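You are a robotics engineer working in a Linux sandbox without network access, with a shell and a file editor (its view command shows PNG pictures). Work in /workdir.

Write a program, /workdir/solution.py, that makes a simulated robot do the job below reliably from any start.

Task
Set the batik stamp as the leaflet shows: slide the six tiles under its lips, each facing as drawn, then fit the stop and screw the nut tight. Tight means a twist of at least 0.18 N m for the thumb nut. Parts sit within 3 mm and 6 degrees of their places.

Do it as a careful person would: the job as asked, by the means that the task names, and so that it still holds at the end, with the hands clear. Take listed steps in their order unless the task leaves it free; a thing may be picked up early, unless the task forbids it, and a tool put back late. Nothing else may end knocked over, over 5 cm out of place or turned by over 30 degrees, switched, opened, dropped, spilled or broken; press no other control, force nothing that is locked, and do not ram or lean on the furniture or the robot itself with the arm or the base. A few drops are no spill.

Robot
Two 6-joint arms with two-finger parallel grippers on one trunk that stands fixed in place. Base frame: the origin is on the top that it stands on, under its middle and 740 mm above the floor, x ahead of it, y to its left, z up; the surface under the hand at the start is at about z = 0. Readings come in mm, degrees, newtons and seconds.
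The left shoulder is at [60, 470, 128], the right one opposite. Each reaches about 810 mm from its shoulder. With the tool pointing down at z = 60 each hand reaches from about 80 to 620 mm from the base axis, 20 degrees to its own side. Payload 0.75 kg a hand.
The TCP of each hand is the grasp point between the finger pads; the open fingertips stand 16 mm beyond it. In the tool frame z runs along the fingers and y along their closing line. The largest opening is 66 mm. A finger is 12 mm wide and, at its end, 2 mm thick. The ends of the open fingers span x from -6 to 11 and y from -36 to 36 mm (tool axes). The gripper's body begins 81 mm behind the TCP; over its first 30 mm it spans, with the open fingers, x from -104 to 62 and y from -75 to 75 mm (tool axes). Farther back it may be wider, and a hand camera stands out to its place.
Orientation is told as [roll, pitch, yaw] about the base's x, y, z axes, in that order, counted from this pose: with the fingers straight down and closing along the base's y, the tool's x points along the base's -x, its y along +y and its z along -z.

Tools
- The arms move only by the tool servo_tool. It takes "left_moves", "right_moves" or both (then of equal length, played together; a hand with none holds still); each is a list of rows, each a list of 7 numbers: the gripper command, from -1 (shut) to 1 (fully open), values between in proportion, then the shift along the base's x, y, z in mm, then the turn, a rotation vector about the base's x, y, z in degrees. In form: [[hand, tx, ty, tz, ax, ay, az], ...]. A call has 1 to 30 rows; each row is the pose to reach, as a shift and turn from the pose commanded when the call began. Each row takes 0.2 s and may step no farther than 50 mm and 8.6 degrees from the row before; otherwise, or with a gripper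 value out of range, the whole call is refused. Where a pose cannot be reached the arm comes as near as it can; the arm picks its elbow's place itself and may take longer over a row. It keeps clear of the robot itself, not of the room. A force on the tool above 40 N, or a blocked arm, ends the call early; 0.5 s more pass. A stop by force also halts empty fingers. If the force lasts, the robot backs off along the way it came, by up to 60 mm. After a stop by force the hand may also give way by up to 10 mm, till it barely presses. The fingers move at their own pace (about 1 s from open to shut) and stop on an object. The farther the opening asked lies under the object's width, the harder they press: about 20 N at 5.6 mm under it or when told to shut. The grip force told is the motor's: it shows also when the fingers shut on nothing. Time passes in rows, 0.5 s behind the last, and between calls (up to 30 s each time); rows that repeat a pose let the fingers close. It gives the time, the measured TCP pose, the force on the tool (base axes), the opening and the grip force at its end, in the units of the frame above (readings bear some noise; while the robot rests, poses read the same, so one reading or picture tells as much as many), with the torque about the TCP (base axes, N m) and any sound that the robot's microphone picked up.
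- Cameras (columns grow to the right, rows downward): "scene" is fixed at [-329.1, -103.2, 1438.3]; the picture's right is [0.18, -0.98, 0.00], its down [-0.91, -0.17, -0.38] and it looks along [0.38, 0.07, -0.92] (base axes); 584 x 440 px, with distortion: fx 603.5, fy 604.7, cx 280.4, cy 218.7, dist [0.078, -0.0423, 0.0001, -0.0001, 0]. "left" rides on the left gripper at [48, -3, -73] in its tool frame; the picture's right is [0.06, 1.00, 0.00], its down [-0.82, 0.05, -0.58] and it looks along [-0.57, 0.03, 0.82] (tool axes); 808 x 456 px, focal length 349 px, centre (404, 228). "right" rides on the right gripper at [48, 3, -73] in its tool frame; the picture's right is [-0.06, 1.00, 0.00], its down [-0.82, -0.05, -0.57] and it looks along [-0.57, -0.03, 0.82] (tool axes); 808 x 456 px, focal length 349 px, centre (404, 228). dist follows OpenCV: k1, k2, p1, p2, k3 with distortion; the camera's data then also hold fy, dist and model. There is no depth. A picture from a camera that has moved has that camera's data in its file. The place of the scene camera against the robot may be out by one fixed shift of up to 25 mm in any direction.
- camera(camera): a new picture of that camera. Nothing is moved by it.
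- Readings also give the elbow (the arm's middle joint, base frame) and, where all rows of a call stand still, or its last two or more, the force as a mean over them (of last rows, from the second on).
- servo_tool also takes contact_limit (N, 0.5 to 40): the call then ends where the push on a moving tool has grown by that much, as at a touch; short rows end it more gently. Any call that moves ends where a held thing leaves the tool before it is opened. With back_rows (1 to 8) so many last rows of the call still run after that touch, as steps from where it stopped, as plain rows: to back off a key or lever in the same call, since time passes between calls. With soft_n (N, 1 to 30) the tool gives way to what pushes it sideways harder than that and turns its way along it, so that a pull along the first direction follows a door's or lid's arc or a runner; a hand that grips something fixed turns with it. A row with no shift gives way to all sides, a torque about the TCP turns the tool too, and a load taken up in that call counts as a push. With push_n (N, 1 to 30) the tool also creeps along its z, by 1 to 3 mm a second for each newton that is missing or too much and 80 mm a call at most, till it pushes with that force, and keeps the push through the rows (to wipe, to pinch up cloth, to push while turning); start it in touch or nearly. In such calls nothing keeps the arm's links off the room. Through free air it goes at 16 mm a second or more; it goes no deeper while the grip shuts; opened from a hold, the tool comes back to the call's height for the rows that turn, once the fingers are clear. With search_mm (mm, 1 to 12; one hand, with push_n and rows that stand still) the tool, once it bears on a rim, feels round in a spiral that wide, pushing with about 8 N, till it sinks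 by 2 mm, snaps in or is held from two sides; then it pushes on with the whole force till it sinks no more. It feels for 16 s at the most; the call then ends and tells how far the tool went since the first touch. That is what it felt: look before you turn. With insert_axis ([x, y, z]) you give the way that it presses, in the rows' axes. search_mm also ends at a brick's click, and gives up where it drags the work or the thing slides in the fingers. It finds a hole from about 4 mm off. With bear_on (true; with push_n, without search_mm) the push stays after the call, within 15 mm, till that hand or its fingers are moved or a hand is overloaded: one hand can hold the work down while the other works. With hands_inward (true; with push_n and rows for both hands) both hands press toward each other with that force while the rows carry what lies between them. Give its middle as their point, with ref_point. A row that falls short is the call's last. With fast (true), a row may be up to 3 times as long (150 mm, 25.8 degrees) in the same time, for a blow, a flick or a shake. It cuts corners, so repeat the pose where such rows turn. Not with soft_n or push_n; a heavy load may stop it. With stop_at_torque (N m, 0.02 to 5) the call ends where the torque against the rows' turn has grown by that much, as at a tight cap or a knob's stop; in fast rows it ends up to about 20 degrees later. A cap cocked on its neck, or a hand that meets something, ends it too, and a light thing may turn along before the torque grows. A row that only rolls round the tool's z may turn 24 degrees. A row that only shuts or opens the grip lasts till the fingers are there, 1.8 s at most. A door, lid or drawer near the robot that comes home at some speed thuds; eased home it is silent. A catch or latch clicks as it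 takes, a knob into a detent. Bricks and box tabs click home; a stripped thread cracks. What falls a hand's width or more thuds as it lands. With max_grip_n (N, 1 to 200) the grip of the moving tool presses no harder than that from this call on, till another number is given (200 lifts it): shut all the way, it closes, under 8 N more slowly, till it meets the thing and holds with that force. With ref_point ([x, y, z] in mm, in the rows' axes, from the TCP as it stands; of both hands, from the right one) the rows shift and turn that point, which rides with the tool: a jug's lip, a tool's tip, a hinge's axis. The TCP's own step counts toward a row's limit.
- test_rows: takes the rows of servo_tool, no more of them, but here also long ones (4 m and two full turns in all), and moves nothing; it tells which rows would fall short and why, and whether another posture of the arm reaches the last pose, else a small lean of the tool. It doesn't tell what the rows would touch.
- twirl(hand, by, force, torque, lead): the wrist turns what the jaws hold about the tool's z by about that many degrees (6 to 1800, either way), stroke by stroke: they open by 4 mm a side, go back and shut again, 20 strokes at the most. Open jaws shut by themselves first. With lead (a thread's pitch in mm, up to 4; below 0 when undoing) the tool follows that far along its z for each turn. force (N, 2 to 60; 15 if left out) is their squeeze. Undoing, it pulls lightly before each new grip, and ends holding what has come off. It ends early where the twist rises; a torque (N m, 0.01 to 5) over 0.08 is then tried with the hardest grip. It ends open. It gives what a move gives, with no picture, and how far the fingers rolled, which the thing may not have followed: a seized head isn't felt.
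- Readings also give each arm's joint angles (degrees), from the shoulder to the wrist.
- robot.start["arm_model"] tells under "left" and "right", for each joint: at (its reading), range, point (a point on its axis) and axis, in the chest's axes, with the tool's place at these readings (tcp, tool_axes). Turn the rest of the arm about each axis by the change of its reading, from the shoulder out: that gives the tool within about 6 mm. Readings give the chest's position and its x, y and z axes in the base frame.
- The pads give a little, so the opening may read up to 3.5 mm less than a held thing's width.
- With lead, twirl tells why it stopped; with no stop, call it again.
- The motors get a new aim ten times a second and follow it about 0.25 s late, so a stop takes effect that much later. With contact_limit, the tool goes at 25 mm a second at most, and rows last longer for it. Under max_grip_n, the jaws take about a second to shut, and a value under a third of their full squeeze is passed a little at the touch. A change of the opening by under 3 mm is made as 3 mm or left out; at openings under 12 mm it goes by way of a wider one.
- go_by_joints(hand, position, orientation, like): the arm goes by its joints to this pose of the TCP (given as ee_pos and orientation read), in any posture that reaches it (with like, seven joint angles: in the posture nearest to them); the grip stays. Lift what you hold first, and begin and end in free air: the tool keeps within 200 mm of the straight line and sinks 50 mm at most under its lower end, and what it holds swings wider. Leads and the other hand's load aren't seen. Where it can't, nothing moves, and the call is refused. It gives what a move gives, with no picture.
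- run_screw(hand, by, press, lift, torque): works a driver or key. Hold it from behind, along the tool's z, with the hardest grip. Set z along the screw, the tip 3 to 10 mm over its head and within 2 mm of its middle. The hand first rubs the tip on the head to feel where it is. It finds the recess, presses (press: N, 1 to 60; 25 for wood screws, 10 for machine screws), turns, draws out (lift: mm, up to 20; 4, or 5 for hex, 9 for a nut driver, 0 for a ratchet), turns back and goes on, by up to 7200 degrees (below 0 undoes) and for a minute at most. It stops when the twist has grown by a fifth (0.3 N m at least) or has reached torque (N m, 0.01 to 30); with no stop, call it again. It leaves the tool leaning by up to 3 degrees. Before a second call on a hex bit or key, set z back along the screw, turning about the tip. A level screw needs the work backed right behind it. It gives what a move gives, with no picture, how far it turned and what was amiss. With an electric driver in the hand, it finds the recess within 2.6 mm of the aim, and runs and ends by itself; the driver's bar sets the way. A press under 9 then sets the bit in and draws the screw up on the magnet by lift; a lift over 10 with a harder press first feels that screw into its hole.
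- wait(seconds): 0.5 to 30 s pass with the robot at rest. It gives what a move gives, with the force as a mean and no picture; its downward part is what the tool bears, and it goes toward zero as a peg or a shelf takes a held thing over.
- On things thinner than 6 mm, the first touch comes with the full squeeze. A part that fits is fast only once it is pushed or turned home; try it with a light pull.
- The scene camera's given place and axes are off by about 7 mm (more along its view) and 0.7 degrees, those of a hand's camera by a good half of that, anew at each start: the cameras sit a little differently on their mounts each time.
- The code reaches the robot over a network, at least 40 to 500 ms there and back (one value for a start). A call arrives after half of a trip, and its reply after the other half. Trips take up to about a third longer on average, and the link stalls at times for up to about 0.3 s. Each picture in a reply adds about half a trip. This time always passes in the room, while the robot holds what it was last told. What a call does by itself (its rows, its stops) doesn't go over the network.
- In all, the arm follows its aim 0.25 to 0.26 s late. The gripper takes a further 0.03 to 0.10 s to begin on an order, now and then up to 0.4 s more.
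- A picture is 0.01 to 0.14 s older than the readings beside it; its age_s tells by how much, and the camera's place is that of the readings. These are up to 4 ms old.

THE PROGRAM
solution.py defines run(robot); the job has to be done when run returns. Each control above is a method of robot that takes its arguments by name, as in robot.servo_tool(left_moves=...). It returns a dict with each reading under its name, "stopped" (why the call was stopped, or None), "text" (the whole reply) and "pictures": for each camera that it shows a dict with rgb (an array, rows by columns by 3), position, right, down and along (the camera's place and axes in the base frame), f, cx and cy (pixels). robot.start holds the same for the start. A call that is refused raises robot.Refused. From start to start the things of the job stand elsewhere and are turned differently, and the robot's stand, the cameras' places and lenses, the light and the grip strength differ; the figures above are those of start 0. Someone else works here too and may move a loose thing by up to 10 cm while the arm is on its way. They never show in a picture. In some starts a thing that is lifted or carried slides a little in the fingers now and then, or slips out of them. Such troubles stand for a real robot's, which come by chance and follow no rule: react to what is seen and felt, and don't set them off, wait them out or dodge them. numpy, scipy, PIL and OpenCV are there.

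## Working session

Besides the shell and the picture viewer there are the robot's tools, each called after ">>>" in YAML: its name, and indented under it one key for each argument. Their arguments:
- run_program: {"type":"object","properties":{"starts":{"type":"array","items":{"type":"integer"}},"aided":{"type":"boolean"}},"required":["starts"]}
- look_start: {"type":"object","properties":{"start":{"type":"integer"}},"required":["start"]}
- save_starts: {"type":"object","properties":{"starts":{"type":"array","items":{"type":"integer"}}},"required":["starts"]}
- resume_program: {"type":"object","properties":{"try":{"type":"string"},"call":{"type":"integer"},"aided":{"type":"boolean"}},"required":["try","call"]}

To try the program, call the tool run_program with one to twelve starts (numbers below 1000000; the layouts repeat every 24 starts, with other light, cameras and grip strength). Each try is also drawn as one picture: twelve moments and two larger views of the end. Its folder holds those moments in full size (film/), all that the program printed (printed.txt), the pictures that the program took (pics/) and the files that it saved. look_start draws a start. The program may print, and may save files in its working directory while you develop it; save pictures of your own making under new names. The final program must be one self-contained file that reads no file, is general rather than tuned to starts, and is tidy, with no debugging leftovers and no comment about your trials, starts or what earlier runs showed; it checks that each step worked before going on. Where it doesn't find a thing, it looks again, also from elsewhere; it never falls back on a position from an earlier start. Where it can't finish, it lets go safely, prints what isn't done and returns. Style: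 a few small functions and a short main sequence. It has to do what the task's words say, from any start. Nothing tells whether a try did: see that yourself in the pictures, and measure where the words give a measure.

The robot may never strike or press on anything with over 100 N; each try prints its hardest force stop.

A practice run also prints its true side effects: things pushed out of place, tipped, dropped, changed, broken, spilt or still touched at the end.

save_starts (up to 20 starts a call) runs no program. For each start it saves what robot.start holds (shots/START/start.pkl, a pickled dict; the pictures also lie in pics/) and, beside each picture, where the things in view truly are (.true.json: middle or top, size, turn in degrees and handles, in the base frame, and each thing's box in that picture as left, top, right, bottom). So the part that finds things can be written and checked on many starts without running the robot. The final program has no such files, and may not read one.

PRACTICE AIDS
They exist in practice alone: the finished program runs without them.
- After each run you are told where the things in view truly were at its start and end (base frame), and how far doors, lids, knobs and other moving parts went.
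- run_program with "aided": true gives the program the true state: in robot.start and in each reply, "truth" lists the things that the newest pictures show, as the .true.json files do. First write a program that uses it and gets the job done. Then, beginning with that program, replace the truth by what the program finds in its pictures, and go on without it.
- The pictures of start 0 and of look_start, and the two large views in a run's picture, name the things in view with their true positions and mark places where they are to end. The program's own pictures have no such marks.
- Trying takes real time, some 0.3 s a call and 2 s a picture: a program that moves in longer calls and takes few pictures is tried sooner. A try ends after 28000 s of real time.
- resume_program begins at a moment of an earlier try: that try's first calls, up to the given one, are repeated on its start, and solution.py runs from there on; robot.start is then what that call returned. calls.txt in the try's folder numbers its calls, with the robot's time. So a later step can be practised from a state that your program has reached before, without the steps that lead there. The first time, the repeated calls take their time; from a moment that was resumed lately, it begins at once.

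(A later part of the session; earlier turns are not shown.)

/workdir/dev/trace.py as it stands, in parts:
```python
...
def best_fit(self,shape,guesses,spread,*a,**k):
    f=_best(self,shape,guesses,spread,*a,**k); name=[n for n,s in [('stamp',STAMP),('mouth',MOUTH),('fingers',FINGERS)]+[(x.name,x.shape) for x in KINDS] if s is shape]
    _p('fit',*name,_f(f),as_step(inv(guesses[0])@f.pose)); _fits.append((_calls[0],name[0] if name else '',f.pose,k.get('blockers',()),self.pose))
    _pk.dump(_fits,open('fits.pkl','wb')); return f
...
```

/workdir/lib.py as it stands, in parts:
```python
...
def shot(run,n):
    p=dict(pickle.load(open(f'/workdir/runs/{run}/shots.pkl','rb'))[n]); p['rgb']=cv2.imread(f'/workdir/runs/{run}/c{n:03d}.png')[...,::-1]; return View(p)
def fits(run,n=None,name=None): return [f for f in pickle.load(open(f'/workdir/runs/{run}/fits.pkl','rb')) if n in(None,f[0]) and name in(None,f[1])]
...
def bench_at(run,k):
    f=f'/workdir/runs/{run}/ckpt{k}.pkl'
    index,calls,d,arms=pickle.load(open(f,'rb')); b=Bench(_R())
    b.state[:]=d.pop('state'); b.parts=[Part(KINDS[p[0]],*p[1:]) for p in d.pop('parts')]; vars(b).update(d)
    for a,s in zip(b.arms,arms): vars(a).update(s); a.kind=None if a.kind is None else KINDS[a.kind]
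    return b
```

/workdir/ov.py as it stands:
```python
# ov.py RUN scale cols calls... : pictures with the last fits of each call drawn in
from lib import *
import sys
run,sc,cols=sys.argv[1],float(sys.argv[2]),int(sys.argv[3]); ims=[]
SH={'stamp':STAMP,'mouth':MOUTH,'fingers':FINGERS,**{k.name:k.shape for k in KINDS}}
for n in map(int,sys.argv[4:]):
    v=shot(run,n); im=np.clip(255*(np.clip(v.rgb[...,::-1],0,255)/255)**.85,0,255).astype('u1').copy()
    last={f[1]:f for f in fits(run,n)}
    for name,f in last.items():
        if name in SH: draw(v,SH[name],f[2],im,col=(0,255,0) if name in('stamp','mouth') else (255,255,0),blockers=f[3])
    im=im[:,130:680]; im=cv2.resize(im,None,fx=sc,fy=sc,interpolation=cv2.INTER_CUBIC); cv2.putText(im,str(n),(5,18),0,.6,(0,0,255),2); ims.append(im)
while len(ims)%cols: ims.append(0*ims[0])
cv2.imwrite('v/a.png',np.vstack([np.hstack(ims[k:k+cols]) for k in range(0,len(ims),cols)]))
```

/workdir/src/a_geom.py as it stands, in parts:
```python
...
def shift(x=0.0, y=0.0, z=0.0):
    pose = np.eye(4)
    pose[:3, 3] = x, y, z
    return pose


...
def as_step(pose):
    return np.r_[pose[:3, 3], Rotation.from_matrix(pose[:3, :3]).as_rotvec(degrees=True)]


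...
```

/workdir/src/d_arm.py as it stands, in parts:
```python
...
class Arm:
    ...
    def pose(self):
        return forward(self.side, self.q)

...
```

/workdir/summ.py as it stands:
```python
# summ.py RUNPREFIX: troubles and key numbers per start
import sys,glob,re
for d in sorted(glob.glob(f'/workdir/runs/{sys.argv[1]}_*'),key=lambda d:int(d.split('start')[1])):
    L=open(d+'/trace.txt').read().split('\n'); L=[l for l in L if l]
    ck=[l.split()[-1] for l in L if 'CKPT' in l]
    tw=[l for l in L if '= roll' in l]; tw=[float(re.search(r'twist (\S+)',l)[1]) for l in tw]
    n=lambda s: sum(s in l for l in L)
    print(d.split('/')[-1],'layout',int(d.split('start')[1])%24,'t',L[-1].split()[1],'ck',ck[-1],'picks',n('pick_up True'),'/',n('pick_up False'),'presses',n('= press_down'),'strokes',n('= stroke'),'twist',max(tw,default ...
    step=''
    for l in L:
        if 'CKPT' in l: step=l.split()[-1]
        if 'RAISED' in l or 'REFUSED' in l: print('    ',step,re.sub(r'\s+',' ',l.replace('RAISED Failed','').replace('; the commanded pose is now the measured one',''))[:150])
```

```bash
cd /workdir && cat > t15.py <<'E'
from lib import *
import sys
def test(v,told):
    out=[]
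    for rot in (.01,.3,.6):
        guesses=[shift(x,y,z)@inv(told) for x in (0,-5,5) for y in (0,-5,5) for z in (0,-8,8,16)]
        f=v.best_fit(FINGERS,guesses,(8,8,8,rot,rot,rot),anchored=True)
        out.append(f'{f.share:.2f} {as_step(f.pose@told)}')
    return ' | '.join(out)
np.set_printoptions(precision=1)
for s in range(72,84):
    run=f'018_start{s}'; b=bench_at(run,1)
    for arm,f in zip(b.arms,fits(run,None,'fingers')):
        print(s,arm.side[0],test(shot(run,f[0]),arm.told_mount))
E
OMP_NUM_THREADS=1 python t15.py; python summ.py 018 | grep -A22 start83;  grep -n "" runs/018_start83/trace.txt | grep -v " move " | grep -B12 -A12 "not in the fingers" | cut -c1-200 | head -90
```

```text
72 l 0.81 [ 0.4 -3.3 -0.7  0.0  0.0 -0.0] | 0.97 [ 0.1 -3.0 -0.9  0.1  0.2 -0.2] | 1.00 [-0.2 -2.8 -0.8  0.2  0.3 -0.2]
72 r 1.00 [-0.8 -0.8 -5.9  0.0 -0.0 -0.0] | 1.00 [-0.7 -0.6 -5.9  0.1 -0.1 -0.1] | 1.00 [-0.5 -0.3 -5.9  0.3 -0.2 -0.1]
73 l 0.74 [-3.3 -0.1 -3.8  0.0  0.0  0.0] | 1.00 [-3.0 -0.5 -3.3  0.0 -0.1  0.4] | 1.00 [-2.7 -0.3 -3.3  0.2 -0.3  0.5]
73 r 0.74 [ 3.7 -5.7  0.7 -0.0  0.0  0.0] | 0.94 [ 3.7 -5.3  0.4  0.1  0.0  0.4] | 0.94 [ 3.6 -5.1  0.3  0.2  0.1  0.4]
74 l 0.97 [ 0.7 -2.1 -1.3  0.0 -0.0  0.0] | 0.97 [ 0.8 -2.1 -1.3  0.0 -0.0  0.2] | 0.97 [ 0.8 -2.0 -1.3  0.1 -0.0  0.2]
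74 r 0.83 [ 1.2  2.5 -3.9 -0.0 -0.0 -0.0] | 1.00 [ 1.1  2.6 -3.7  0.1 -0.0 -0.2] | 1.00 [ 1.1  2.7 -3.7  0.2 -0.0 -0.3]
75 l 0.74 [-1.9 -3.7 12.1  0.0  0.0  0.0] | 1.00 [-1.8 -4.0 12.5 -0.0 -0.0  0.3] | 1.00 [-1.9 -4.1 12.5 -0.1  0.0  0.4]
75 r 1.00 [-1.2 -5.2 -0.2  0.0  0.0 -0.0] | 1.00 [-1.3 -5.1 -0.2  0.1  0.1 -0.1] | 1.00 [-1.4 -4.9 -0.2  0.2  0.1 -0.1]
76 l 1.00 [-0.2 -4.0 -6.8  0.0 -0.0  0.0] | 1.00 [-0.2 -3.9 -6.8  0.1 -0.0  0.0] | 1.00 [-0.1 -3.6 -6.7  0.2 -0.1  0.0]
76 r 1.00 [ 0.9 -0.7 -6.3  0.0 -0.0  0.0] | 1.00 [ 0.9 -0.5 -6.2  0.1  0.0  0.0] | 1.00 [ 0.6  0.0 -6.2  0.5  0.2  0.0]
77 l 0.80 [-1.9  1.2  0.2  0.0 -0.0 -0.0] | 0.93 [-2.0  1.2  0.2 -0.0  0.0 -0.2] | 0.94 [-2.1  1.3  0.2 -0.0  0.1 -0.2]
77 r 0.76 [ 0.7  2.4  1.9  0.0 -0.0 -0.0] | 1.00 [ 0.7  2.1  2.3 -0.0 -0.0 -0.4] | 0.99 [ 0.7  2.1  2.3  0.0 -0.0 -0.4]
78 l 0.99 [-1.5 -1.2 -0.6  0.0  0.0  0.0] | 0.99 [-1.6 -1.0 -0.6  0.1  0.1  0.1] | 1.00 [-1.8 -0.6 -0.5  0.4  0.2  0.1]
78 r 0.87 [-2.5 -1.3 -8.0  0.0 -0.0  0.0] | 0.96 [-2.2 -1.2 -7.8  0.1 -0.1  0.1] | 0.91 [-2.0 -1.0 -8.0  0.1 -0.2  0.0]
79 l 0.79 [-3.5 -1.4 -2.6  0.0 -0.0  0.0] | 0.99 [-3.3 -0.9 -2.9  0.1 -0.1  0.3] | 0.99 [-3.1 -0.5 -2.9  0.4 -0.2  0.3]
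79 r 1.00 [-0.7  1.1  2.0  0.0 -0.0 -0.0] | 1.00 [-0.5  1.1  2.1  0.0 -0.1 -0.1] | 1.00 [-0.2  1.1  2.1  0.0 -0.3 -0.1]
80 l 0.84 [-6.3 -3.6  3.6  0.0 -0.0  0.0] | 0.94 [-6.1 -3.4  3.5  0.0 -0.1  0.2] | 1.00 [-5.8 -3.2  3.5  0.2 -0.3  0.2]
80 r 0.93 [ 0.7 -4.6 -3.3  0.0  0.0 -0.0] | 1.00 [ 0.4 -4.4 -3.3  0.1  0.1 -0.2] | 1.00 [ 0.2 -4.1 -3.3  0.3  0.3 -0.2]
81 l 0.99 [ 1.6  2.9  1.7  0.0  0.0  0.0] | 0.96 [ 1.4  2.9  1.7  0.0  0.1  0.1] | 0.96 [ 1.1  2.9  1.7  0.0  0.3  0.1]
81 r 0.91 [-3.5  3.0 -3.2  0.0 -0.0  0.0] | 0.93 [-3.4  3.1 -3.2  0.0 -0.1  0.0] | 0.97 [-3.1  3.3 -3.2  0.2 -0.2  0.0]
82 l 0.96 [-3.8  1.7 -0.8  0.0 -0.0 -0.0] | 0.91 [-3.5  1.6 -0.7  0.0 -0.2 -0.1] | 0.99 [-2.9  1.9 -0.7  0.1 -0.5 -0.0]
82 r 1.00 [ 1.2  0.1 -3.2  0.0  0.0  0.0] | 1.00 [ 1.1  0.3 -3.2  0.1  0.1  0.1] | 1.00 [ 1.0  0.6 -3.2  0.3  0.1  0.1]
83 l 0.91 [ 2.8 -3.5 -4.7  0.0 -0.0  0.0] | 0.99 [ 2.8 -3.3 -4.9  0.1  0.1  0.1] | 1.00 [ 2.5 -2.9 -4.8  0.3  0.2  0.1]
83 r 0.93 [-1.1  0.0  4.4  0.0 -0.0  0.0] | 0.97 [-0.9  0.1  4.4  0.0 -0.1  0.1] | 0.97 [-0.6  0.2  4.4  0.1 -0.3  0.1]
018_start83 layout 11 t 727 ck 5 picks 6 / 1 presses 7 strokes 0 twist 0 | NOT DONE
     4 237 422 look_at_held ('the fish tile is not in the fingers as it was')
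     4 290 515 look_at_held ('the fish tile is not in the fingers as it was')
     5 371 662 set_tile ("the flower tile can't be grasped")
     5 377 670 set_tile ("the flower tile can't be grasped")
     5 383 678 set_tile ("the flower tile can't be grasped")
     5 389 686 set_tile ("the flower tile can't be grasped")
     5 395 694 set_tile ("the flower tile can't be grasped")
     5 401 701 set_tile ("the flower tile can't be grasped")
     5 407 709 set_tile ("the flower tile can't be grasped")
     5 413 717 set_tile ("the flower tile can't be grasped")
435:230   410     = stamp_in held at [ 83.6  -1.7  74.1  -0.6  -0.3 179.8]
439:233   416     = settle True [-0.2 -0.0  0.9 -0.6 -0.7 -0.1]
440:233   416    = held_in [ 84.1   0.2  76.9  -0.3  -1.2 179.9] F[ 0.1 -2.8 -0.4] gap 29.1
441:234   418    = press_down 13.9 F[ 1.2 -1.8  1.8] gap 29.1
442:235   418     fit fish tile <fit 96 0.48> [ 0.1  0.4  0.1  0.8 -0.0 -0.5]
443:235   418    = look_at_held [-11.2  -0.1 -27.5  31.9   1.0 177.0]
444:235   418     fit mouth <fit 25 1.00> [ 0.0 -0.0  0.0 -0.0  0.0 -0.2]
445:235   418    = stamp_in held at [ 82.2  -0.5  67.1   1.1   0.1 179.5]
446:235   418    = held_in [ 82.2  -0.5  67.1   1.1   0.1 179.5] F[ 1.2 -1.8  1.8] gap 29.1
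447:235   418   slide_in  left [138.7   0.2   0.0   0.0   0.0 -90.1]
448:235   418    = held_in [ 82.2  -0.5  67.1   1.1   0.1 179.5] F[ 1.2 -1.8  1.8] gap 29.1
449:237   422     fit fish tile <fit 71 0.35> [-0.2  0.0  0.1  0.1  0.3 -0.2]
450:237   422    look_at_held RAISED Failed('the fish tile is not in the fingers as it was')
451:237   422  recover 
452:238   424   = held_in [ 47.6   1.0  66.7   0.2   0.3 179.6] F[ 1.1 -4.9 -1.2] gap 29.1
453:238   424   = held_in [ 47.6   1.0  66.7   0.2   0.3 179.6] F[ 1.1 -4.9 -1.2] gap 29.1
454:239   427   = held_in [ 83.2   1.2  66.6  -0.0   0.1 179.2] F[ 0.1  8.7 -0.8] gap 29.1
456:240   429   put_down  left [-10.0 150.0   0.0   0.0   0.0  90.0]
460:243   438    = settle True [ 0.8  0.4  0.3 -0.9  0.3 -1.4]
461:244   440    let_go left
462:246   443     = set_gap F[ 0.3  0.0 -2.1] gap 45.2
464:248   446  set_tile  fish tile 180
466:250   449     fit fish tile <fit 167 0.73> [-0.6 -0.9 -0.1  0.1  0.0 89.8]
467:250   449    = measure <fish tile [-10.1 145.7  -0.1] 90>
468:250   449   = find <fish tile [-10.1 145.7  -0.1] 90>
--
539:286   508     fit mouth <fit 46 0.94> [ 0.2 -0.2 -0.2 -0.0  0.0 -0.1]
540:286   508    = stamp_in held at [ 82.7  -0.4  66.7  -0.5  -0.9 179.8]
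541:286   508    = held_in [ 82.7  -0.4  66.7  -0.5  -0.9 179.8] F[1.0 2.4 6.5] gap 29.1
542:286   508   slide_in  left [138.5   0.1  -0.2  -0.0   0.0 -90.1]
543:286   508    = held_in [ 82.7  -0.4  66.7  -0.5  -0.9 179.8] F[1.0 2.4 6.5] gap 29.1
544:288   512     fit fish tile <fit 80 0.40> [ 0.5  0.0  0.1  0.1 -0.7 -0.0]
545:288   512    = look_at_held [ -6.3  -0.0 -28.5  15.2   1.0 179.1]
546:288   512     fit mouth <fit 94 0.73> [ 0.1 -0.4 -0.2 -0.0  0.2 -0.0]
547:288   512    = stamp_in held at [ 49.7  -0.4  66.9  -0.5  -1.0 179.6]
548:288   512    = held_in [ 49.7  -0.4  66.9  -0.5  -1.0 179.6] F[  1.9 -10.7  -0.3] gap 29.1
549:288   512    = held_in [ 49.7  -0.4  66.9  -0.5  -1.0 179.6] F[  1.9 -10.7  -0.3] gap 29.1
550:290   515     fit fish tile <fit 79 0.40> [ 0.1  0.1  0.0  0.2 -0.2  0.1]
551:290   515    look_at_held RAISED Failed('the fish tile is not in the fingers as it was')
552:290   515  recover 
553:291   517   = held_in [ 46.3   1.2  67.1  -1.0  -1.2 179.5] F[ 0.9 -2.1 -3.1] gap 29.1
554:291   517   = held_in [ 46.3   1.2  67.1  -1.0  -1.2 179.5] F[ 0.9 -2.1 -3.1] gap 29.1
555:292   520   = held_in [ 82.9   1.4  66.8  -1.4  -1.5 179.6] F[-1.3 11.1  3.4] gap 29.1
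557:293   523   put_down  left [-10.0 150.0   0.0   0.0   0.0  90.0]
561:297   534    = settle True [ 1.1 -0.3  0.0  0.1 -0.4  0.4]
562:298   536    let_go left
563:300   538     = set_gap F[-0.8 -2.1 -0.6] gap 45.2
565:302   541  set_tile  fish tile 180
567:304   545     fit fish tile <fit 166 0.77> [-0.7 -0.9 -0.2 -0.0  0.0 90.5]
568:304   545    = measure <fish tile [-11.0 145.8  -0.2] 90>
569:304   545   = find <fish tile [-11.0 145.8  -0.2] 90>
```

```bash
cd /workdir && grep -n "" runs/018_start83/trace.txt | grep -v " move " | sed -n '/^395:/,/^436:/p' | cut -c1-200; grep "fit fish" runs/018_start83/trace.txt | awk '{print $1,$7,$8}' | tr '\n' ';'; python ov.py 018_start83 1.3 2 235 237 288 290
```

```text
395:209   377      fit fish tile <fit 96 0.47> [ 1.5 -0.4  0.7 -0.7 -1.2 -0.3]
396:209   377     = look_at_held [ -11.1    0.4  -27.6  -31.8    0.4 -176.9]
397:209   377      fit mouth <fit 32 1.00> [ 0.0  0.2  0.0 -0.0 -0.0 -0.2]
398:209   377     = stamp_in held at [ 80.3  -2.3  73.9   1.4  -1.4 179.6]
407:217   392     = settle True [ 0.7  0.2  0.4  0.5 -0.8  0.3]
408:218   392      fit fish tile <fit 99 0.49> [-0.0  0.0 -0.0  0.1 -0.0 -0.0]
409:218   392     = look_at_held [ -11.1    0.3  -27.6  -31.9    0.2 -176.9]
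410:218   392      fit mouth <fit 38 1.00> [-0.4  0.0  0.1 -0.0 -0.0 -0.2]
411:218   392     = stamp_in held at [  83.1   -2.0   76.1    0.0   -0.5 -179.9]
416:222   400     = settle True [ 0.4  0.2  0.5 -0.1 -1.0 -0.2]
417:223   400      fit fish tile <fit 98 0.49> [-0.0 -0.0 -0.0 -0.0  0.0  0.0]
418:223   400     = look_at_held [ -11.1    0.3  -27.7  -31.8    0.3 -176.9]
419:223   400      fit mouth <fit 38 1.00> [-0.5 -0.1  0.4 -0.0 -0.0 -0.1]
420:223   400     = stamp_in held at [ 82.8  -1.8  76.2   0.3  -0.6 179.8]
424:226   406     = settle True [ 0.6  0.1 -0.9 -0.8 -1.1  0.3]
425:227   406      fit fish tile <fit 98 0.49> [ 0.1 -0.0  0.0 -0.1 -0.1  0.0]
426:227   406     = look_at_held [ -11.2    0.4  -27.6  -31.9    0.5 -176.9]
427:227   406      fit mouth <fit 32 1.00> [ 0.2 -0.1  0.3 -0.0 -0.0 -0.2]
428:227   406     = stamp_in held at [  82.3   -1.6   75.2   -0.5    1.8 -179.7]
431:229   410     = settle True [ 0.0 -0.3 -1.7 -0.0 -0.4 -0.1]
432:230   410      fit fish tile <fit 100 0.50> [-0.0  0.0 -0.0  0.1  0.0  0.0]
433:230   410     = look_at_held [ -11.1    0.3  -27.7  -31.8    0.4 -176.9]
434:230   410      fit mouth <fit 39 1.00> [-0.1 -0.0  0.3  0.0 -0.0 -0.1]
435:230   410     = stamp_in held at [ 83.6  -1.7  74.1  -0.6  -0.3 179.8]
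439:233   416     = settle True [-0.2 -0.0  0.9 -0.6 -0.7 -0.1]
440:233   416    = held_in [ 84.1   0.2  76.9  -0.3  -1.2 179.9] F[ 0.1 -2.8 -0.4] gap 29.1
441:234   418    = press_down 13.9 F[ 1.2 -1.8  1.8] gap 29.1
442:235   418     fit fish tile <fit 96 0.48> [ 0.1  0.4  0.1  0.8 -0.0 -0.5]
443:235   418    = look_at_held [-11.2  -0.1 -27.5  31.9   1.0 177.0]
444:235   418     fit mouth <fit 25 1.00> [ 0.0 -0.0  0.0 -0.0  0.0 -0.2]
445:235   418    = stamp_in held at [ 82.2  -0.5  67.1   1.1   0.1 179.5]
446:235   418    = held_in [ 82.2  -0.5  67.1   1.1   0.1 179.5] F[ 1.2 -1.8  1.8] gap 29.1
447:235   418   slide_in  left [138.7   0.2   0.0   0.0   0.0 -90.1]
448:235   418    = held_in [ 82.2  -0.5  67.1   1.1   0.1 179.5] F[ 1.2 -1.8  1.8] gap 29.1
449:237   422     fit fish tile <fit 71 0.35> [-0.2  0.0  0.1  0.1  0.3 -0.2]
450:237   422    look_at_held RAISED Failed('the fish tile is not in the fingers as it was')
451:237   422  recover 
452:238   424   = held_in [ 47.6   1.0  66.7   0.2   0.3 179.6] F[ 1.1 -4.9 -1.2] gap 29.1
453:238   424   = held_in [ 47.6   1.0  66.7   0.2   0.3 179.6] F[ 1.1 -4.9 -1.2] gap 29.1
454:239   427   = held_in [ 83.2   1.2  66.6  -0.0   0.1 179.2] F[ 0.1  8.7 -0.8] gap 29.1
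456:240   429   put_down  left [-10.0 150.0   0.0   0.0   0.0  90.0]
460:243   438    = settle True [ 0.8  0.4  0.3 -0.9  0.3 -1.4]
461:244   440    let_go left
462:246   443     = set_gap F[ 0.3  0.0 -2.1] gap 45.2
464:248   446  set_tile  fish tile 180
466:250   449     fit fish tile <fit 167 0.73> [-0.6 -0.9 -0.1  0.1  0.0 89.8]
467:250   449    = measure <fish tile [-10.1 145.7  -0.1] 90>
468:250   449   = find <fish tile [-10.1 145.7  -0.1] 90>
469:250   449   = plan_for <left g[  -0.9    0.0   29.2 -179.3    0.0   15.7] to [ 83.0   0.0  67.0   0.0   0.0 180.0] True 48>
471:252   453     fit fish tile <fit 189 0.82> [ 0.8  1.0  1.5 -0.1  0.6 -0.5]
472:252   453    = measure <fish tile [-11.1 146.7   1.3] 89>
475:254   457    = settle True [-0.8  0.8 -0.8  0.7 -0.5  0.0]
477:255   459    = settle True [-0.6  1.0  0.1 -0.1  0.0 -0.2]
478:256   460    = set_gap F[ 0.1 -1.1 -0.2] gap 29.1
479:256   460    = held_in [-146.5 -149.7    1.3   -0.0    0.0  179.3] F[ 0.1 -1.1 -0.2] gap 29.1
481:257   462   = pick_up True
483:260   470    fit fish tile <fit 123 0.62> [-0.5 -0.1 -0.3  0.5  0.5  0.3]
484:260   470   = look_at_held [  -5.9    0.1  -28.9  -14.7   -0.5 -179.2]
485:260   470    fit mouth <fit 31 1.00> [-0.3 -0.2  0.1  0.0 -0.0  0.1]
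486:260   470   = stamp_in held at [  82.0   -4.9   90.2   -1.4   -0.9 -179.2]
488:261   472   = settle True [-2.0 -1.7  2.8 -0.9 -0.2  1.3]
489:262   472   fit fish tile <fit 115 0.58> [-0.1  0.1 -0.1  0.1  0.1 -0.1]
490:262   472   fit fish tile <fit 59 0.29> [ 0.3 -0.1 -0.0 -0.2 -1.6 -0.3]
491:262   472   lower_into  left [ 83.0   0.0  67.0   0.0   0.0 180.0] 9 (1.2, 0.3, 2, 1.2, 2, 0.8) [(0, 0), (1, 0), (-1, 0), (0, 0.8), (0, -0.8)]
493:263   475    hover_over  left [ 83.0   0.0  67.0   0.0   0.0 180.0] 9 (1.2, 0.3, 2, 1.2, 2, 0.8)
494:264   475      fit fish tile <fit 121 0.60> [-0.1  0.1  0.0  0.1  0.2 -0.3]
495:264   475     = look_at_held [ -5.8   0.0 -28.9  14.4   0.6 179.4]
496:264   475      fit mouth <fit 38 1.00> [-0.0  0.0  0.1 -0.0  0.0 -0.2]
497:264   475     = stamp_in held at [ 84.7  -2.6  74.0  -1.8  -0.2 179.6]
501:267   480     = settle True [-0.8  0.2 -1.4 -0.4  0.2 -0.2]
502:268   480      fit fish tile <fit 124 0.61> [-0.0  0.0 -0.0  0.0  0.0 -0.0]
503:268   480     = look_at_held [ -5.8   0.0 -28.9  14.3   0.7 179.4]
504:268   480      fit mouth <fit 37 1.00> [-0.1 -0.1  0.2 -0.0  0.0 -0.1]
505:268   480     = stamp_in held at [ 84.6  -2.0  74.4  -1.8  -0.8 179.6]
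513:275   494     = settle True [ 0.2 -0.0  0.6 -0.3 -0.0  0.0]
514:276   494      fit fish tile <fit 119 0.59> [-0.1  0.1 -0.2  0.1 -0.1 -0.0]
515:276   494     = look_at_held [ -5.8  -0.0 -29.0  14.5   0.8 179.4]
516:276   494      fit mouth <fit 36 1.00> [-0.1 -0.1  0.2 -0.0  0.0 -0.2]
517:276   494     = stamp_in held at [  83.6   -1.9   76.1    1.1    0.7 -180.0]
519:277   496     = settle True [ 0.1  0.0  0.5 -0.2 -0.1  0.0]
520:278   496      fit fish tile <fit 119 0.59> [-0.0 -0.0  0.0 -0.0  0.1 -0.0]
521:278   496     = look_at_held [ -5.8  -0.0 -29.0  14.4   0.8 179.4]
522:278   496      fit mouth <fit 36 1.00> [-0.1 -0.1  0.2 -0.0  0.0 -0.2]
523:278   496     = stamp_in held at [ 83.6  -1.9  76.2  -1.2  -0.8 180.0]
525:279   498     = settle True [ 0.1 -0.0  0.5 -0.3 -0.0  0.0]
526:280   498      fit fish tile <fit 119 0.59> [ 0.0  0.0  0.0  0.0 -0.0  0.0]
527:280   498     = look_at_held [ -5.8  -0.0 -29.0  14.4   0.8 179.4]
528:280   498      fit mouth <fit 37 1.00> [-0.2 -0.1  0.2 -0.0  0.0 -0.1]
529:280   498     = stamp_in held at [  83.5   -1.9   76.2    1.2    0.8 -180.0]
534:284   506     = settle True [-0.2 -0.1 -1.2 -0.4  0.1 -0.2]
535:284   506    = held_in [ 84.1   0.2  74.8  -1.5  -0.9 179.8] F[ 1.2  2.0 -1.9] gap 29.1
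536:285   508    = press_down 11.8 F[1.0 2.4 6.5] gap 29.1
537:286   508     fit fish tile <fit 120 0.63> [ 0.1  0.0  0.2  0.0  0.2 -0.2]
538:286   508    = look_at_held [ -5.8  -0.0 -28.7  14.1   0.8 179.2]
539:286   508     fit mouth <fit 46 0.94> [ 0.2 -0.2 -0.2 -0.0  0.0 -0.1]
540:286   508    = stamp_in held at [ 82.7  -0.4  66.7  -0.5  -0.9 179.8]
541:286   508    = held_in [ 82.7  -0.4  66.7  -0.5  -0.9 179.8] F[1.0 2.4 6.5] gap 29.1
542:286   508   slide_in  left [138.5   0.1  -0.2  -0.0   0.0 -90.1]
543:286   508    = held_in [ 82.7  -0.4  66.7  -0.5  -0.9 179.8] F[1.0 2.4 6.5] gap 29.1
544:288   512     fit fish tile <fit 80 0.40> [ 0.5  0.0  0.1  0.1 -0.7 -0.0]
545:288   512    = look_at_held [ -6.3  -0.0 -28.5  15.2   1.0 179.1]
546:288   512     fit mouth <fit 94 0.73> [ 0.1 -0.4 -0.2 -0.0  0.2 -0.0]
547:288   512    = stamp_in held at [ 49.7  -0.4  66.9  -0.5  -1.0 179.6]
548:288   512    = held_in [ 49.7  -0.4  66.9  -0.5  -1.0 179.6] F[  1.9 -10.7  -0.3] gap 29.1
549:288   512    = held_in [ 49.7  -0.4  66.9  -0.5  -1.0 179.6] F[  1.9 -10.7  -0.3] gap 29.1
550:290   515     fit fish tile <fit 79 0.40> [ 0.1  0.1  0.0  0.2 -0.2  0.1]
551:290   515    look_at_held RAISED Failed('the fish tile is not in the fingers as it was')
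552:290   515  recover 
553:291   517   = held_in [ 46.3   1.2  67.1  -1.0  -1.2 179.5] F[ 0.9 -2.1 -3.1] gap 29.1
554:291   517   = held_in [ 46.3   1.2  67.1  -1.0  -1.2 179.5] F[ 0.9 -2.1 -3.1] gap 29.1
555:292   520   = held_in [ 82.9   1.4  66.8  -1.4  -1.5 179.6] F[-1.3 11.1  3.4] gap 29.1
557:293   523   put_down  left [-10.0 150.0   0.0   0.0   0.0  90.0]
561:297   534    = settle True [ 1.1 -0.3  0.0  0.1 -0.4  0.4]
562:298   536    let_go left
563:300   538     = set_gap F[-0.8 -2.1 -0.6] gap 45.2
565:302   541  set_tile  fish tile 180
567:304   545     fit fish tile <fit 166 0.77> [-0.7 -0.9 -0.2 -0.0  0.0 90.5]
568:304   545    = measure <fish tile [-11.0 145.8  -0.2] 90>
569:304   545   = find <fish tile [-11.0 145.8  -0.2] 90>
570:304   545   = plan_for <left g[  -0.9    0.0   29.2 -179.3    0.0   15.7] to [ 83.0   0.0  67.0   0.0   0.0 180.0] True 48>
572:306   548     fit fish tile <fit 175 0.79> [ 0.7  0.6  1.2 -0.1  0.5 -0.3]
573:306   548    = measure <fish tile [-11.6 146.7   1.0] 90>
576:308   552    = settle True [-0.9 -0.9 -1.1  0.6 -0.1  0.1]
580:311   558    = settle True [-0.7  0.2  0.2  0.5 -0.0 -0.9]
581:312   560    = set_gap F[ 0.1 -0.8  0.4] gap 29.1
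582:312   560    = held_in [-146.4 -150.2    1.0    0.0    0.0 -179.9] F[ 0.1 -0.8  0.4] gap 29.1
584:313   562   = pick_up True
586:316   569    fit fish tile <fit 119 0.60> [-0.8 -1.0  0.0  0.3  0.7  0.8]
587:316   569   = look_at_held [  -6.2    0.3  -28.6  -14.6    0.3 -179.4]
588:316   569    fit mouth <fit 32 1.00> [-0.5 -0.4  0.1  0.0 -0.0  0.3]
589:316   569   = stamp_in held at [  82.4   -3.9   98.1    0.0   -0.4 -179.5]
592:318   573   = settle True [-1.2  0.2  0.9 -0.3  0.5  0.9]
593:319   573   fit fish tile <fit 119 0.60> [-0.0  0.0 -0.0  0.1  0.0  0.0]
594:319   573   fit fish tile <fit 65 0.33> [ 0.4 -0.1 -0.2 -0.3 -1.8 -0.3]
595:319   573   lower_into  left [ 83.0   0.0  67.0   0.0   0.0 180.0] 9 (1.2, 0.3, 2, 1.2, 2, 0.8) [(0, 0), (1, 0), (-1, 0), (0, 0.8), (0, -0.8)]
597:320   576    hover_over  left [ 83.0   0.0  67.0   0.0   0.0 180.0] 9 (1.2, 0.3, 2, 1.2, 2, 0.8)
598:321   576      fit fish tile <fit 131 0.65> [ 0.1 -0.3  0.2 -0.6  0.2 -0.2]
599:321   576     = look_at_held [ -6.3   0.5 -28.4  14.3  -1.2 179.2]
600:321   576      fit mouth <fit 37 0.97> [-0.2 -0.3 -0.1  0.0 -0.0 -0.0]
601:321   576     = stamp_in held at [ 82.7  -3.9  72.1  -1.1  -0.8 179.5]
605:324   582     = settle True [-0.1 -0.1  1.5 -0.5  0.0 -0.2]
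606:325   582      fit fish tile <fit 123 0.61> [-0.1  0.3 -0.3  0.7 -0.2  0.1]
607:325   582     = look_at_held [ -6.2   0.2 -28.7  14.6  -0.1 179.3]
608:325   582      fit mouth <fit 35 1.00> [-0.1  0.0 -0.3 -0.0 -0.1 -0.0]
609:325   582     = stamp_in held at [ 83.8  -1.9  77.2  -1.0  -0.2 179.7]
614:329   589     = settle True [-0.4 -0.2  0.1 -0.3 -0.2 -0.2]
615:330   589      fit fish tile <fit 123 0.61> [ 0.0  0.0  0.1  0.0  0.1 -0.1]
616:330   589     = look_at_held [ -6.2   0.2 -28.6  14.5  -0.1 179.2]
617:330   589      fit mouth <fit 36 1.00> [-0.1 -0.3 -0.1 -0.0 -0.1 -0.0]
618:330   589     = stamp_in held at [ 83.9  -1.3  75.8  -1.1  -0.8 179.7]
620:331   592     = settle True [-0.5 -0.3 -0.0 -0.5 -0.2 -0.3]
621:332   592      fit fish tile <fit 125 0.62> [-0.0  0.0 -0.0  0.0 -0.1  0.0]
622:332   592     = look_at_held [ -6.2   0.2 -28.6  14.6  -0.0 179.3]
623:332   592      fit mouth <fit 35 1.00> [ 0.1 -0.1 -0.2 -0.0 -0.1 -0.1]
624:332   592     = stamp_in held at [ 84.0  -1.6  75.7  -1.0  -1.2 179.7]
626:333   594     = settle True [-0.1  0.0 -0.1 -0.5 -0.3 -0.2]
627:334   594      fit fish tile <fit 127 0.63> [-0.0  0.0 -0.1  0.0  0.0  0.0]
628:334   594     = look_at_held [ -6.2   0.2 -28.7  14.6   0.0 179.3]
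629:334   594      fit mouth <fit 38 1.00> [-0.0 -0.0  0.1 -0.0  0.0 -0.1]
630:334   594     = stamp_in held at [ 83.9  -1.7  75.3  -1.1  -1.1 179.8]
635:338   602     = settle True [ 0.0 -0.2 -0.1 -0.7 -0.2 -0.3]
636:338   602    = held_in [ 83.9   0.3  75.9  -1.1  -1.4 179.7] F[ 1.0 -6.5  0.7] gap 29.1
637:339   604    = press_down 12.9 F[0.0 4.7 3.3] gap 29.1
638:340   604     fit fish tile <fit 124 0.65> [ 0.1 -0.1  0.3 -0.1  0.1 -0.2]
639:340   604    = look_at_held [ -6.2   0.2 -28.4  14.3  -0.1 179.1]
640:340   604     fit mouth <fit 38 1.00> [ 0.1 -0.3 -0.3 -0.1  0.1 -0.1]
641:340   604    = stamp_in held at [ 82.5  -0.3  67.0   0.1  -1.8 179.6]
642:340   604    = held_in [ 82.5  -0.3  67.0   0.1  -1.8 179.6] F[0.0 4.7 3.3] gap 29.1
643:340   604   slide_in  left [138.2   0.3  -0.3   0.0   0.1 -90.1]
644:340   604    = held_in [ 82.5  -0.3  67.0   0.1  -1.8 179.6] F[0.0 4.7 3.3] gap 29.1
645:342   608     fit fish tile <fit 82 0.41> [ 0.6  0.2  0.3  0.6 -0.7 -0.1]
646:342   608    = look_at_held [ -6.8   0.0 -28.0  15.4   0.8 178.9]
647:342   608     fit mouth <fit 96 0.75> [-0.1 -0.3 -0.1  0.0  0.2 -0.0]
648:342   608    = stamp_in held at [ 49.2  -0.3  66.9   0.0  -0.6 179.5]
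649:342   608    = held_in [ 49.2  -0.3  66.9   0.0  -0.6 179.5] F[  1.9 -10.3   2.9] gap 29.1
650:342   608   let_go left
651:344   611    = set_gap F[ 0.0  2.0 -0.5] gap 45.2
653:345   613  CKPT 5
654:345   613  set_tile  flower tile 0
655:345   613    sweep  150 -5
670:371   662     fit flower tile <fit 203 0.90> [ 0.3 -0.0 -0.0 -0.3  0.1 58.5]
671:371   662    = measure <flower tile [128.1 170.4  -0.0] 58>
672:371   662   = find <flower tile [128.1 170.4  -0.0] 58>
673:371   662   = plan_for <None gNone to None False inf>
674:371   662  set_tile RAISED Failed("the flower tile can't be grasped")
675:371   662  recover 
676:373   665   = set_gap F[0.9 1.0 0.9] gap 66.0
678:375   668  set_tile  flower tile 0
680:377   670     fit flower tile <fit 193 0.88> [-0.1 -0.3  0.2 -0.1  0.2 58.3]
681:377   670    = measure <flower tile [127.8 170.6   0.2] 58>
682:377   670   = find <flower tile [127.8 170.6   0.2] 58>
683:377   670   = plan_for <None gNone to None False inf>
684:377   670  set_tile RAISED Failed("the flower tile can't be grasped")
685:377   670  recover 
686:379   673   = set_gap F[0.2 0.1 0.6] gap 66.0
688:381   676  set_tile  flower tile 0
690:383   678     fit flower tile <fit 197 0.90> [ 0.2 -0.1  0.5 -0.2 -0.0 58.3]
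691:383   678    = measure <flower tile [127.8 170.9   0.6] 58>
692:383   678   = find <flower tile [127.8 170.9   0.6] 58>
693:383   678   = plan_for <None gNone to None False inf>
694:383   678  set_tile RAISED Failed("the flower tile can't be grasped")
695:383   678  recover 
696:385   680   = set_gap F[ 1.2 -1.3  1.2] gap 66.0
698:387   684  set_tile  flower tile 0
700:389   686     fit flower tile <fit 188 0.86> [ 0.1 -0.2  0.2 -0.2 -0.0 58.3]
701:389   686    = measure <flower tile [127.8 171.2   0.8] 58>
702:389   686   = find <flower tile [127.8 171.2   0.8] 58>
703:389   686   = plan_for <None gNone to None False inf>
704:389   686  set_tile RAISED Failed("the flower tile can't be grasped")
705:389   686  recover 
706:391   688   = set_gap F[ 0.0 -0.2  0.3] gap 66.0
708:393   691  set_tile  flower tile 0
710:395   694     fit flower tile <fit 200 0.91> [ 0.3 -0.3 -0.5 -0.2  0.1 58.5]
711:395   694    = measure <flower tile [127.8 171.0   0.2] 58>
712:395   694   = find <flower tile [127.8 171.0   0.2] 58>
713:395   694   = plan_for <None gNone to None False inf>
714:395   694  set_tile RAISED Failed("the flower tile can't be grasped")
715:395   694  recover 
716:397   696   = set_gap F[0.7 0.0 1.5] gap 66.0
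718:399   699  set_tile  flower tile 0
720:401   701     fit flower tile <fit 189 0.86> [-0.3 -0.3  0.1 -0.2  0.2 58.3]
721:401   701    = measure <flower tile [127.8 170.9   0.3] 58>
722:401   701   = find <flower tile [127.8 170.9   0.3] 58>
723:401   701   = plan_for <None gNone to None False inf>
724:401   701  set_tile RAISED Failed("the flower tile can't be grasped")
725:401   701  recover 
726:403   704   = set_gap F[0.5 0.2 0.8] gap 66.0
728:405   707  set_tile  flower tile 0
730:407   709     fit flower tile <fit 182 0.84> [-0.0 -0.4  0.3 -0.2  0.0 58.3]
731:407   709    = measure <flower tile [127.8 171.0   0.6] 58>
732:407   709   = find <flower tile [127.8 171.0   0.6] 58>
733:407   709   = plan_for <None gNone to None False inf>
734:407   709  set_tile RAISED Failed("the flower tile can't be grasped")
735:407   709  recover 
736:409   712   = set_gap F[-0.3  0.8  1.9] gap 66.0
738:411   715  set_tile  flower tile 0
740:413   717     fit flower tile <fit 190 0.86> [-0.2 -0.5 -0.3 -0.3  0.1 58.4]
741:413   717    = measure <flower tile [127.8 171.0   0.3] 58>
742:413   717   = find <flower tile [127.8 171.0   0.3] 58>
743:413   717   = plan_for <None gNone to None False inf>
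744:413   717  set_tile RAISED Failed("the flower tile can't be grasped")
745:413   717  recover 
746:415   720   = set_gap F[0.1 0.7 1.7] gap 66.0
154 181 0.79>;156 175 0.84>;165 127 0.67>;167 130 0.67>;167 89 0.46>;169 145 0.74>;172 144 0.75>;174 145 0.75>;179 148 0.76>;181 147 0.75>;184 139 0.75>;186 139 0.69>;193 171 0.74>;196 169 0.78>;203 101 0.51>;207 109 0.54>;207 60 0.28>;209 96 0.47>;218 99 0.49>;223 98 0.49>;227 98 0.49>;230 100 0.50>;235 96 0.48>;237 71 0.35>;250 167 0.73>;252 189 0.82>;260 123 0.62>;262 115 0.58>;262 59 0.29>;264 121 0.60>;268 124 0.61>;276 119 0.59>;278 119 0.59>;280 119 0.59>;286 120 0.63>;288 80 0.40>;290 79 0.40>;304 166 0.77>;306 175 0.79>;316 119 0.60>;319 119 0.60>;319 65 0.33>;321 131 0.65>;325 123 0.61>;330 123 0.61>;332 125 0.62>;334 127 0.63>;340 124 0.65>;342 82 0.41>;
```

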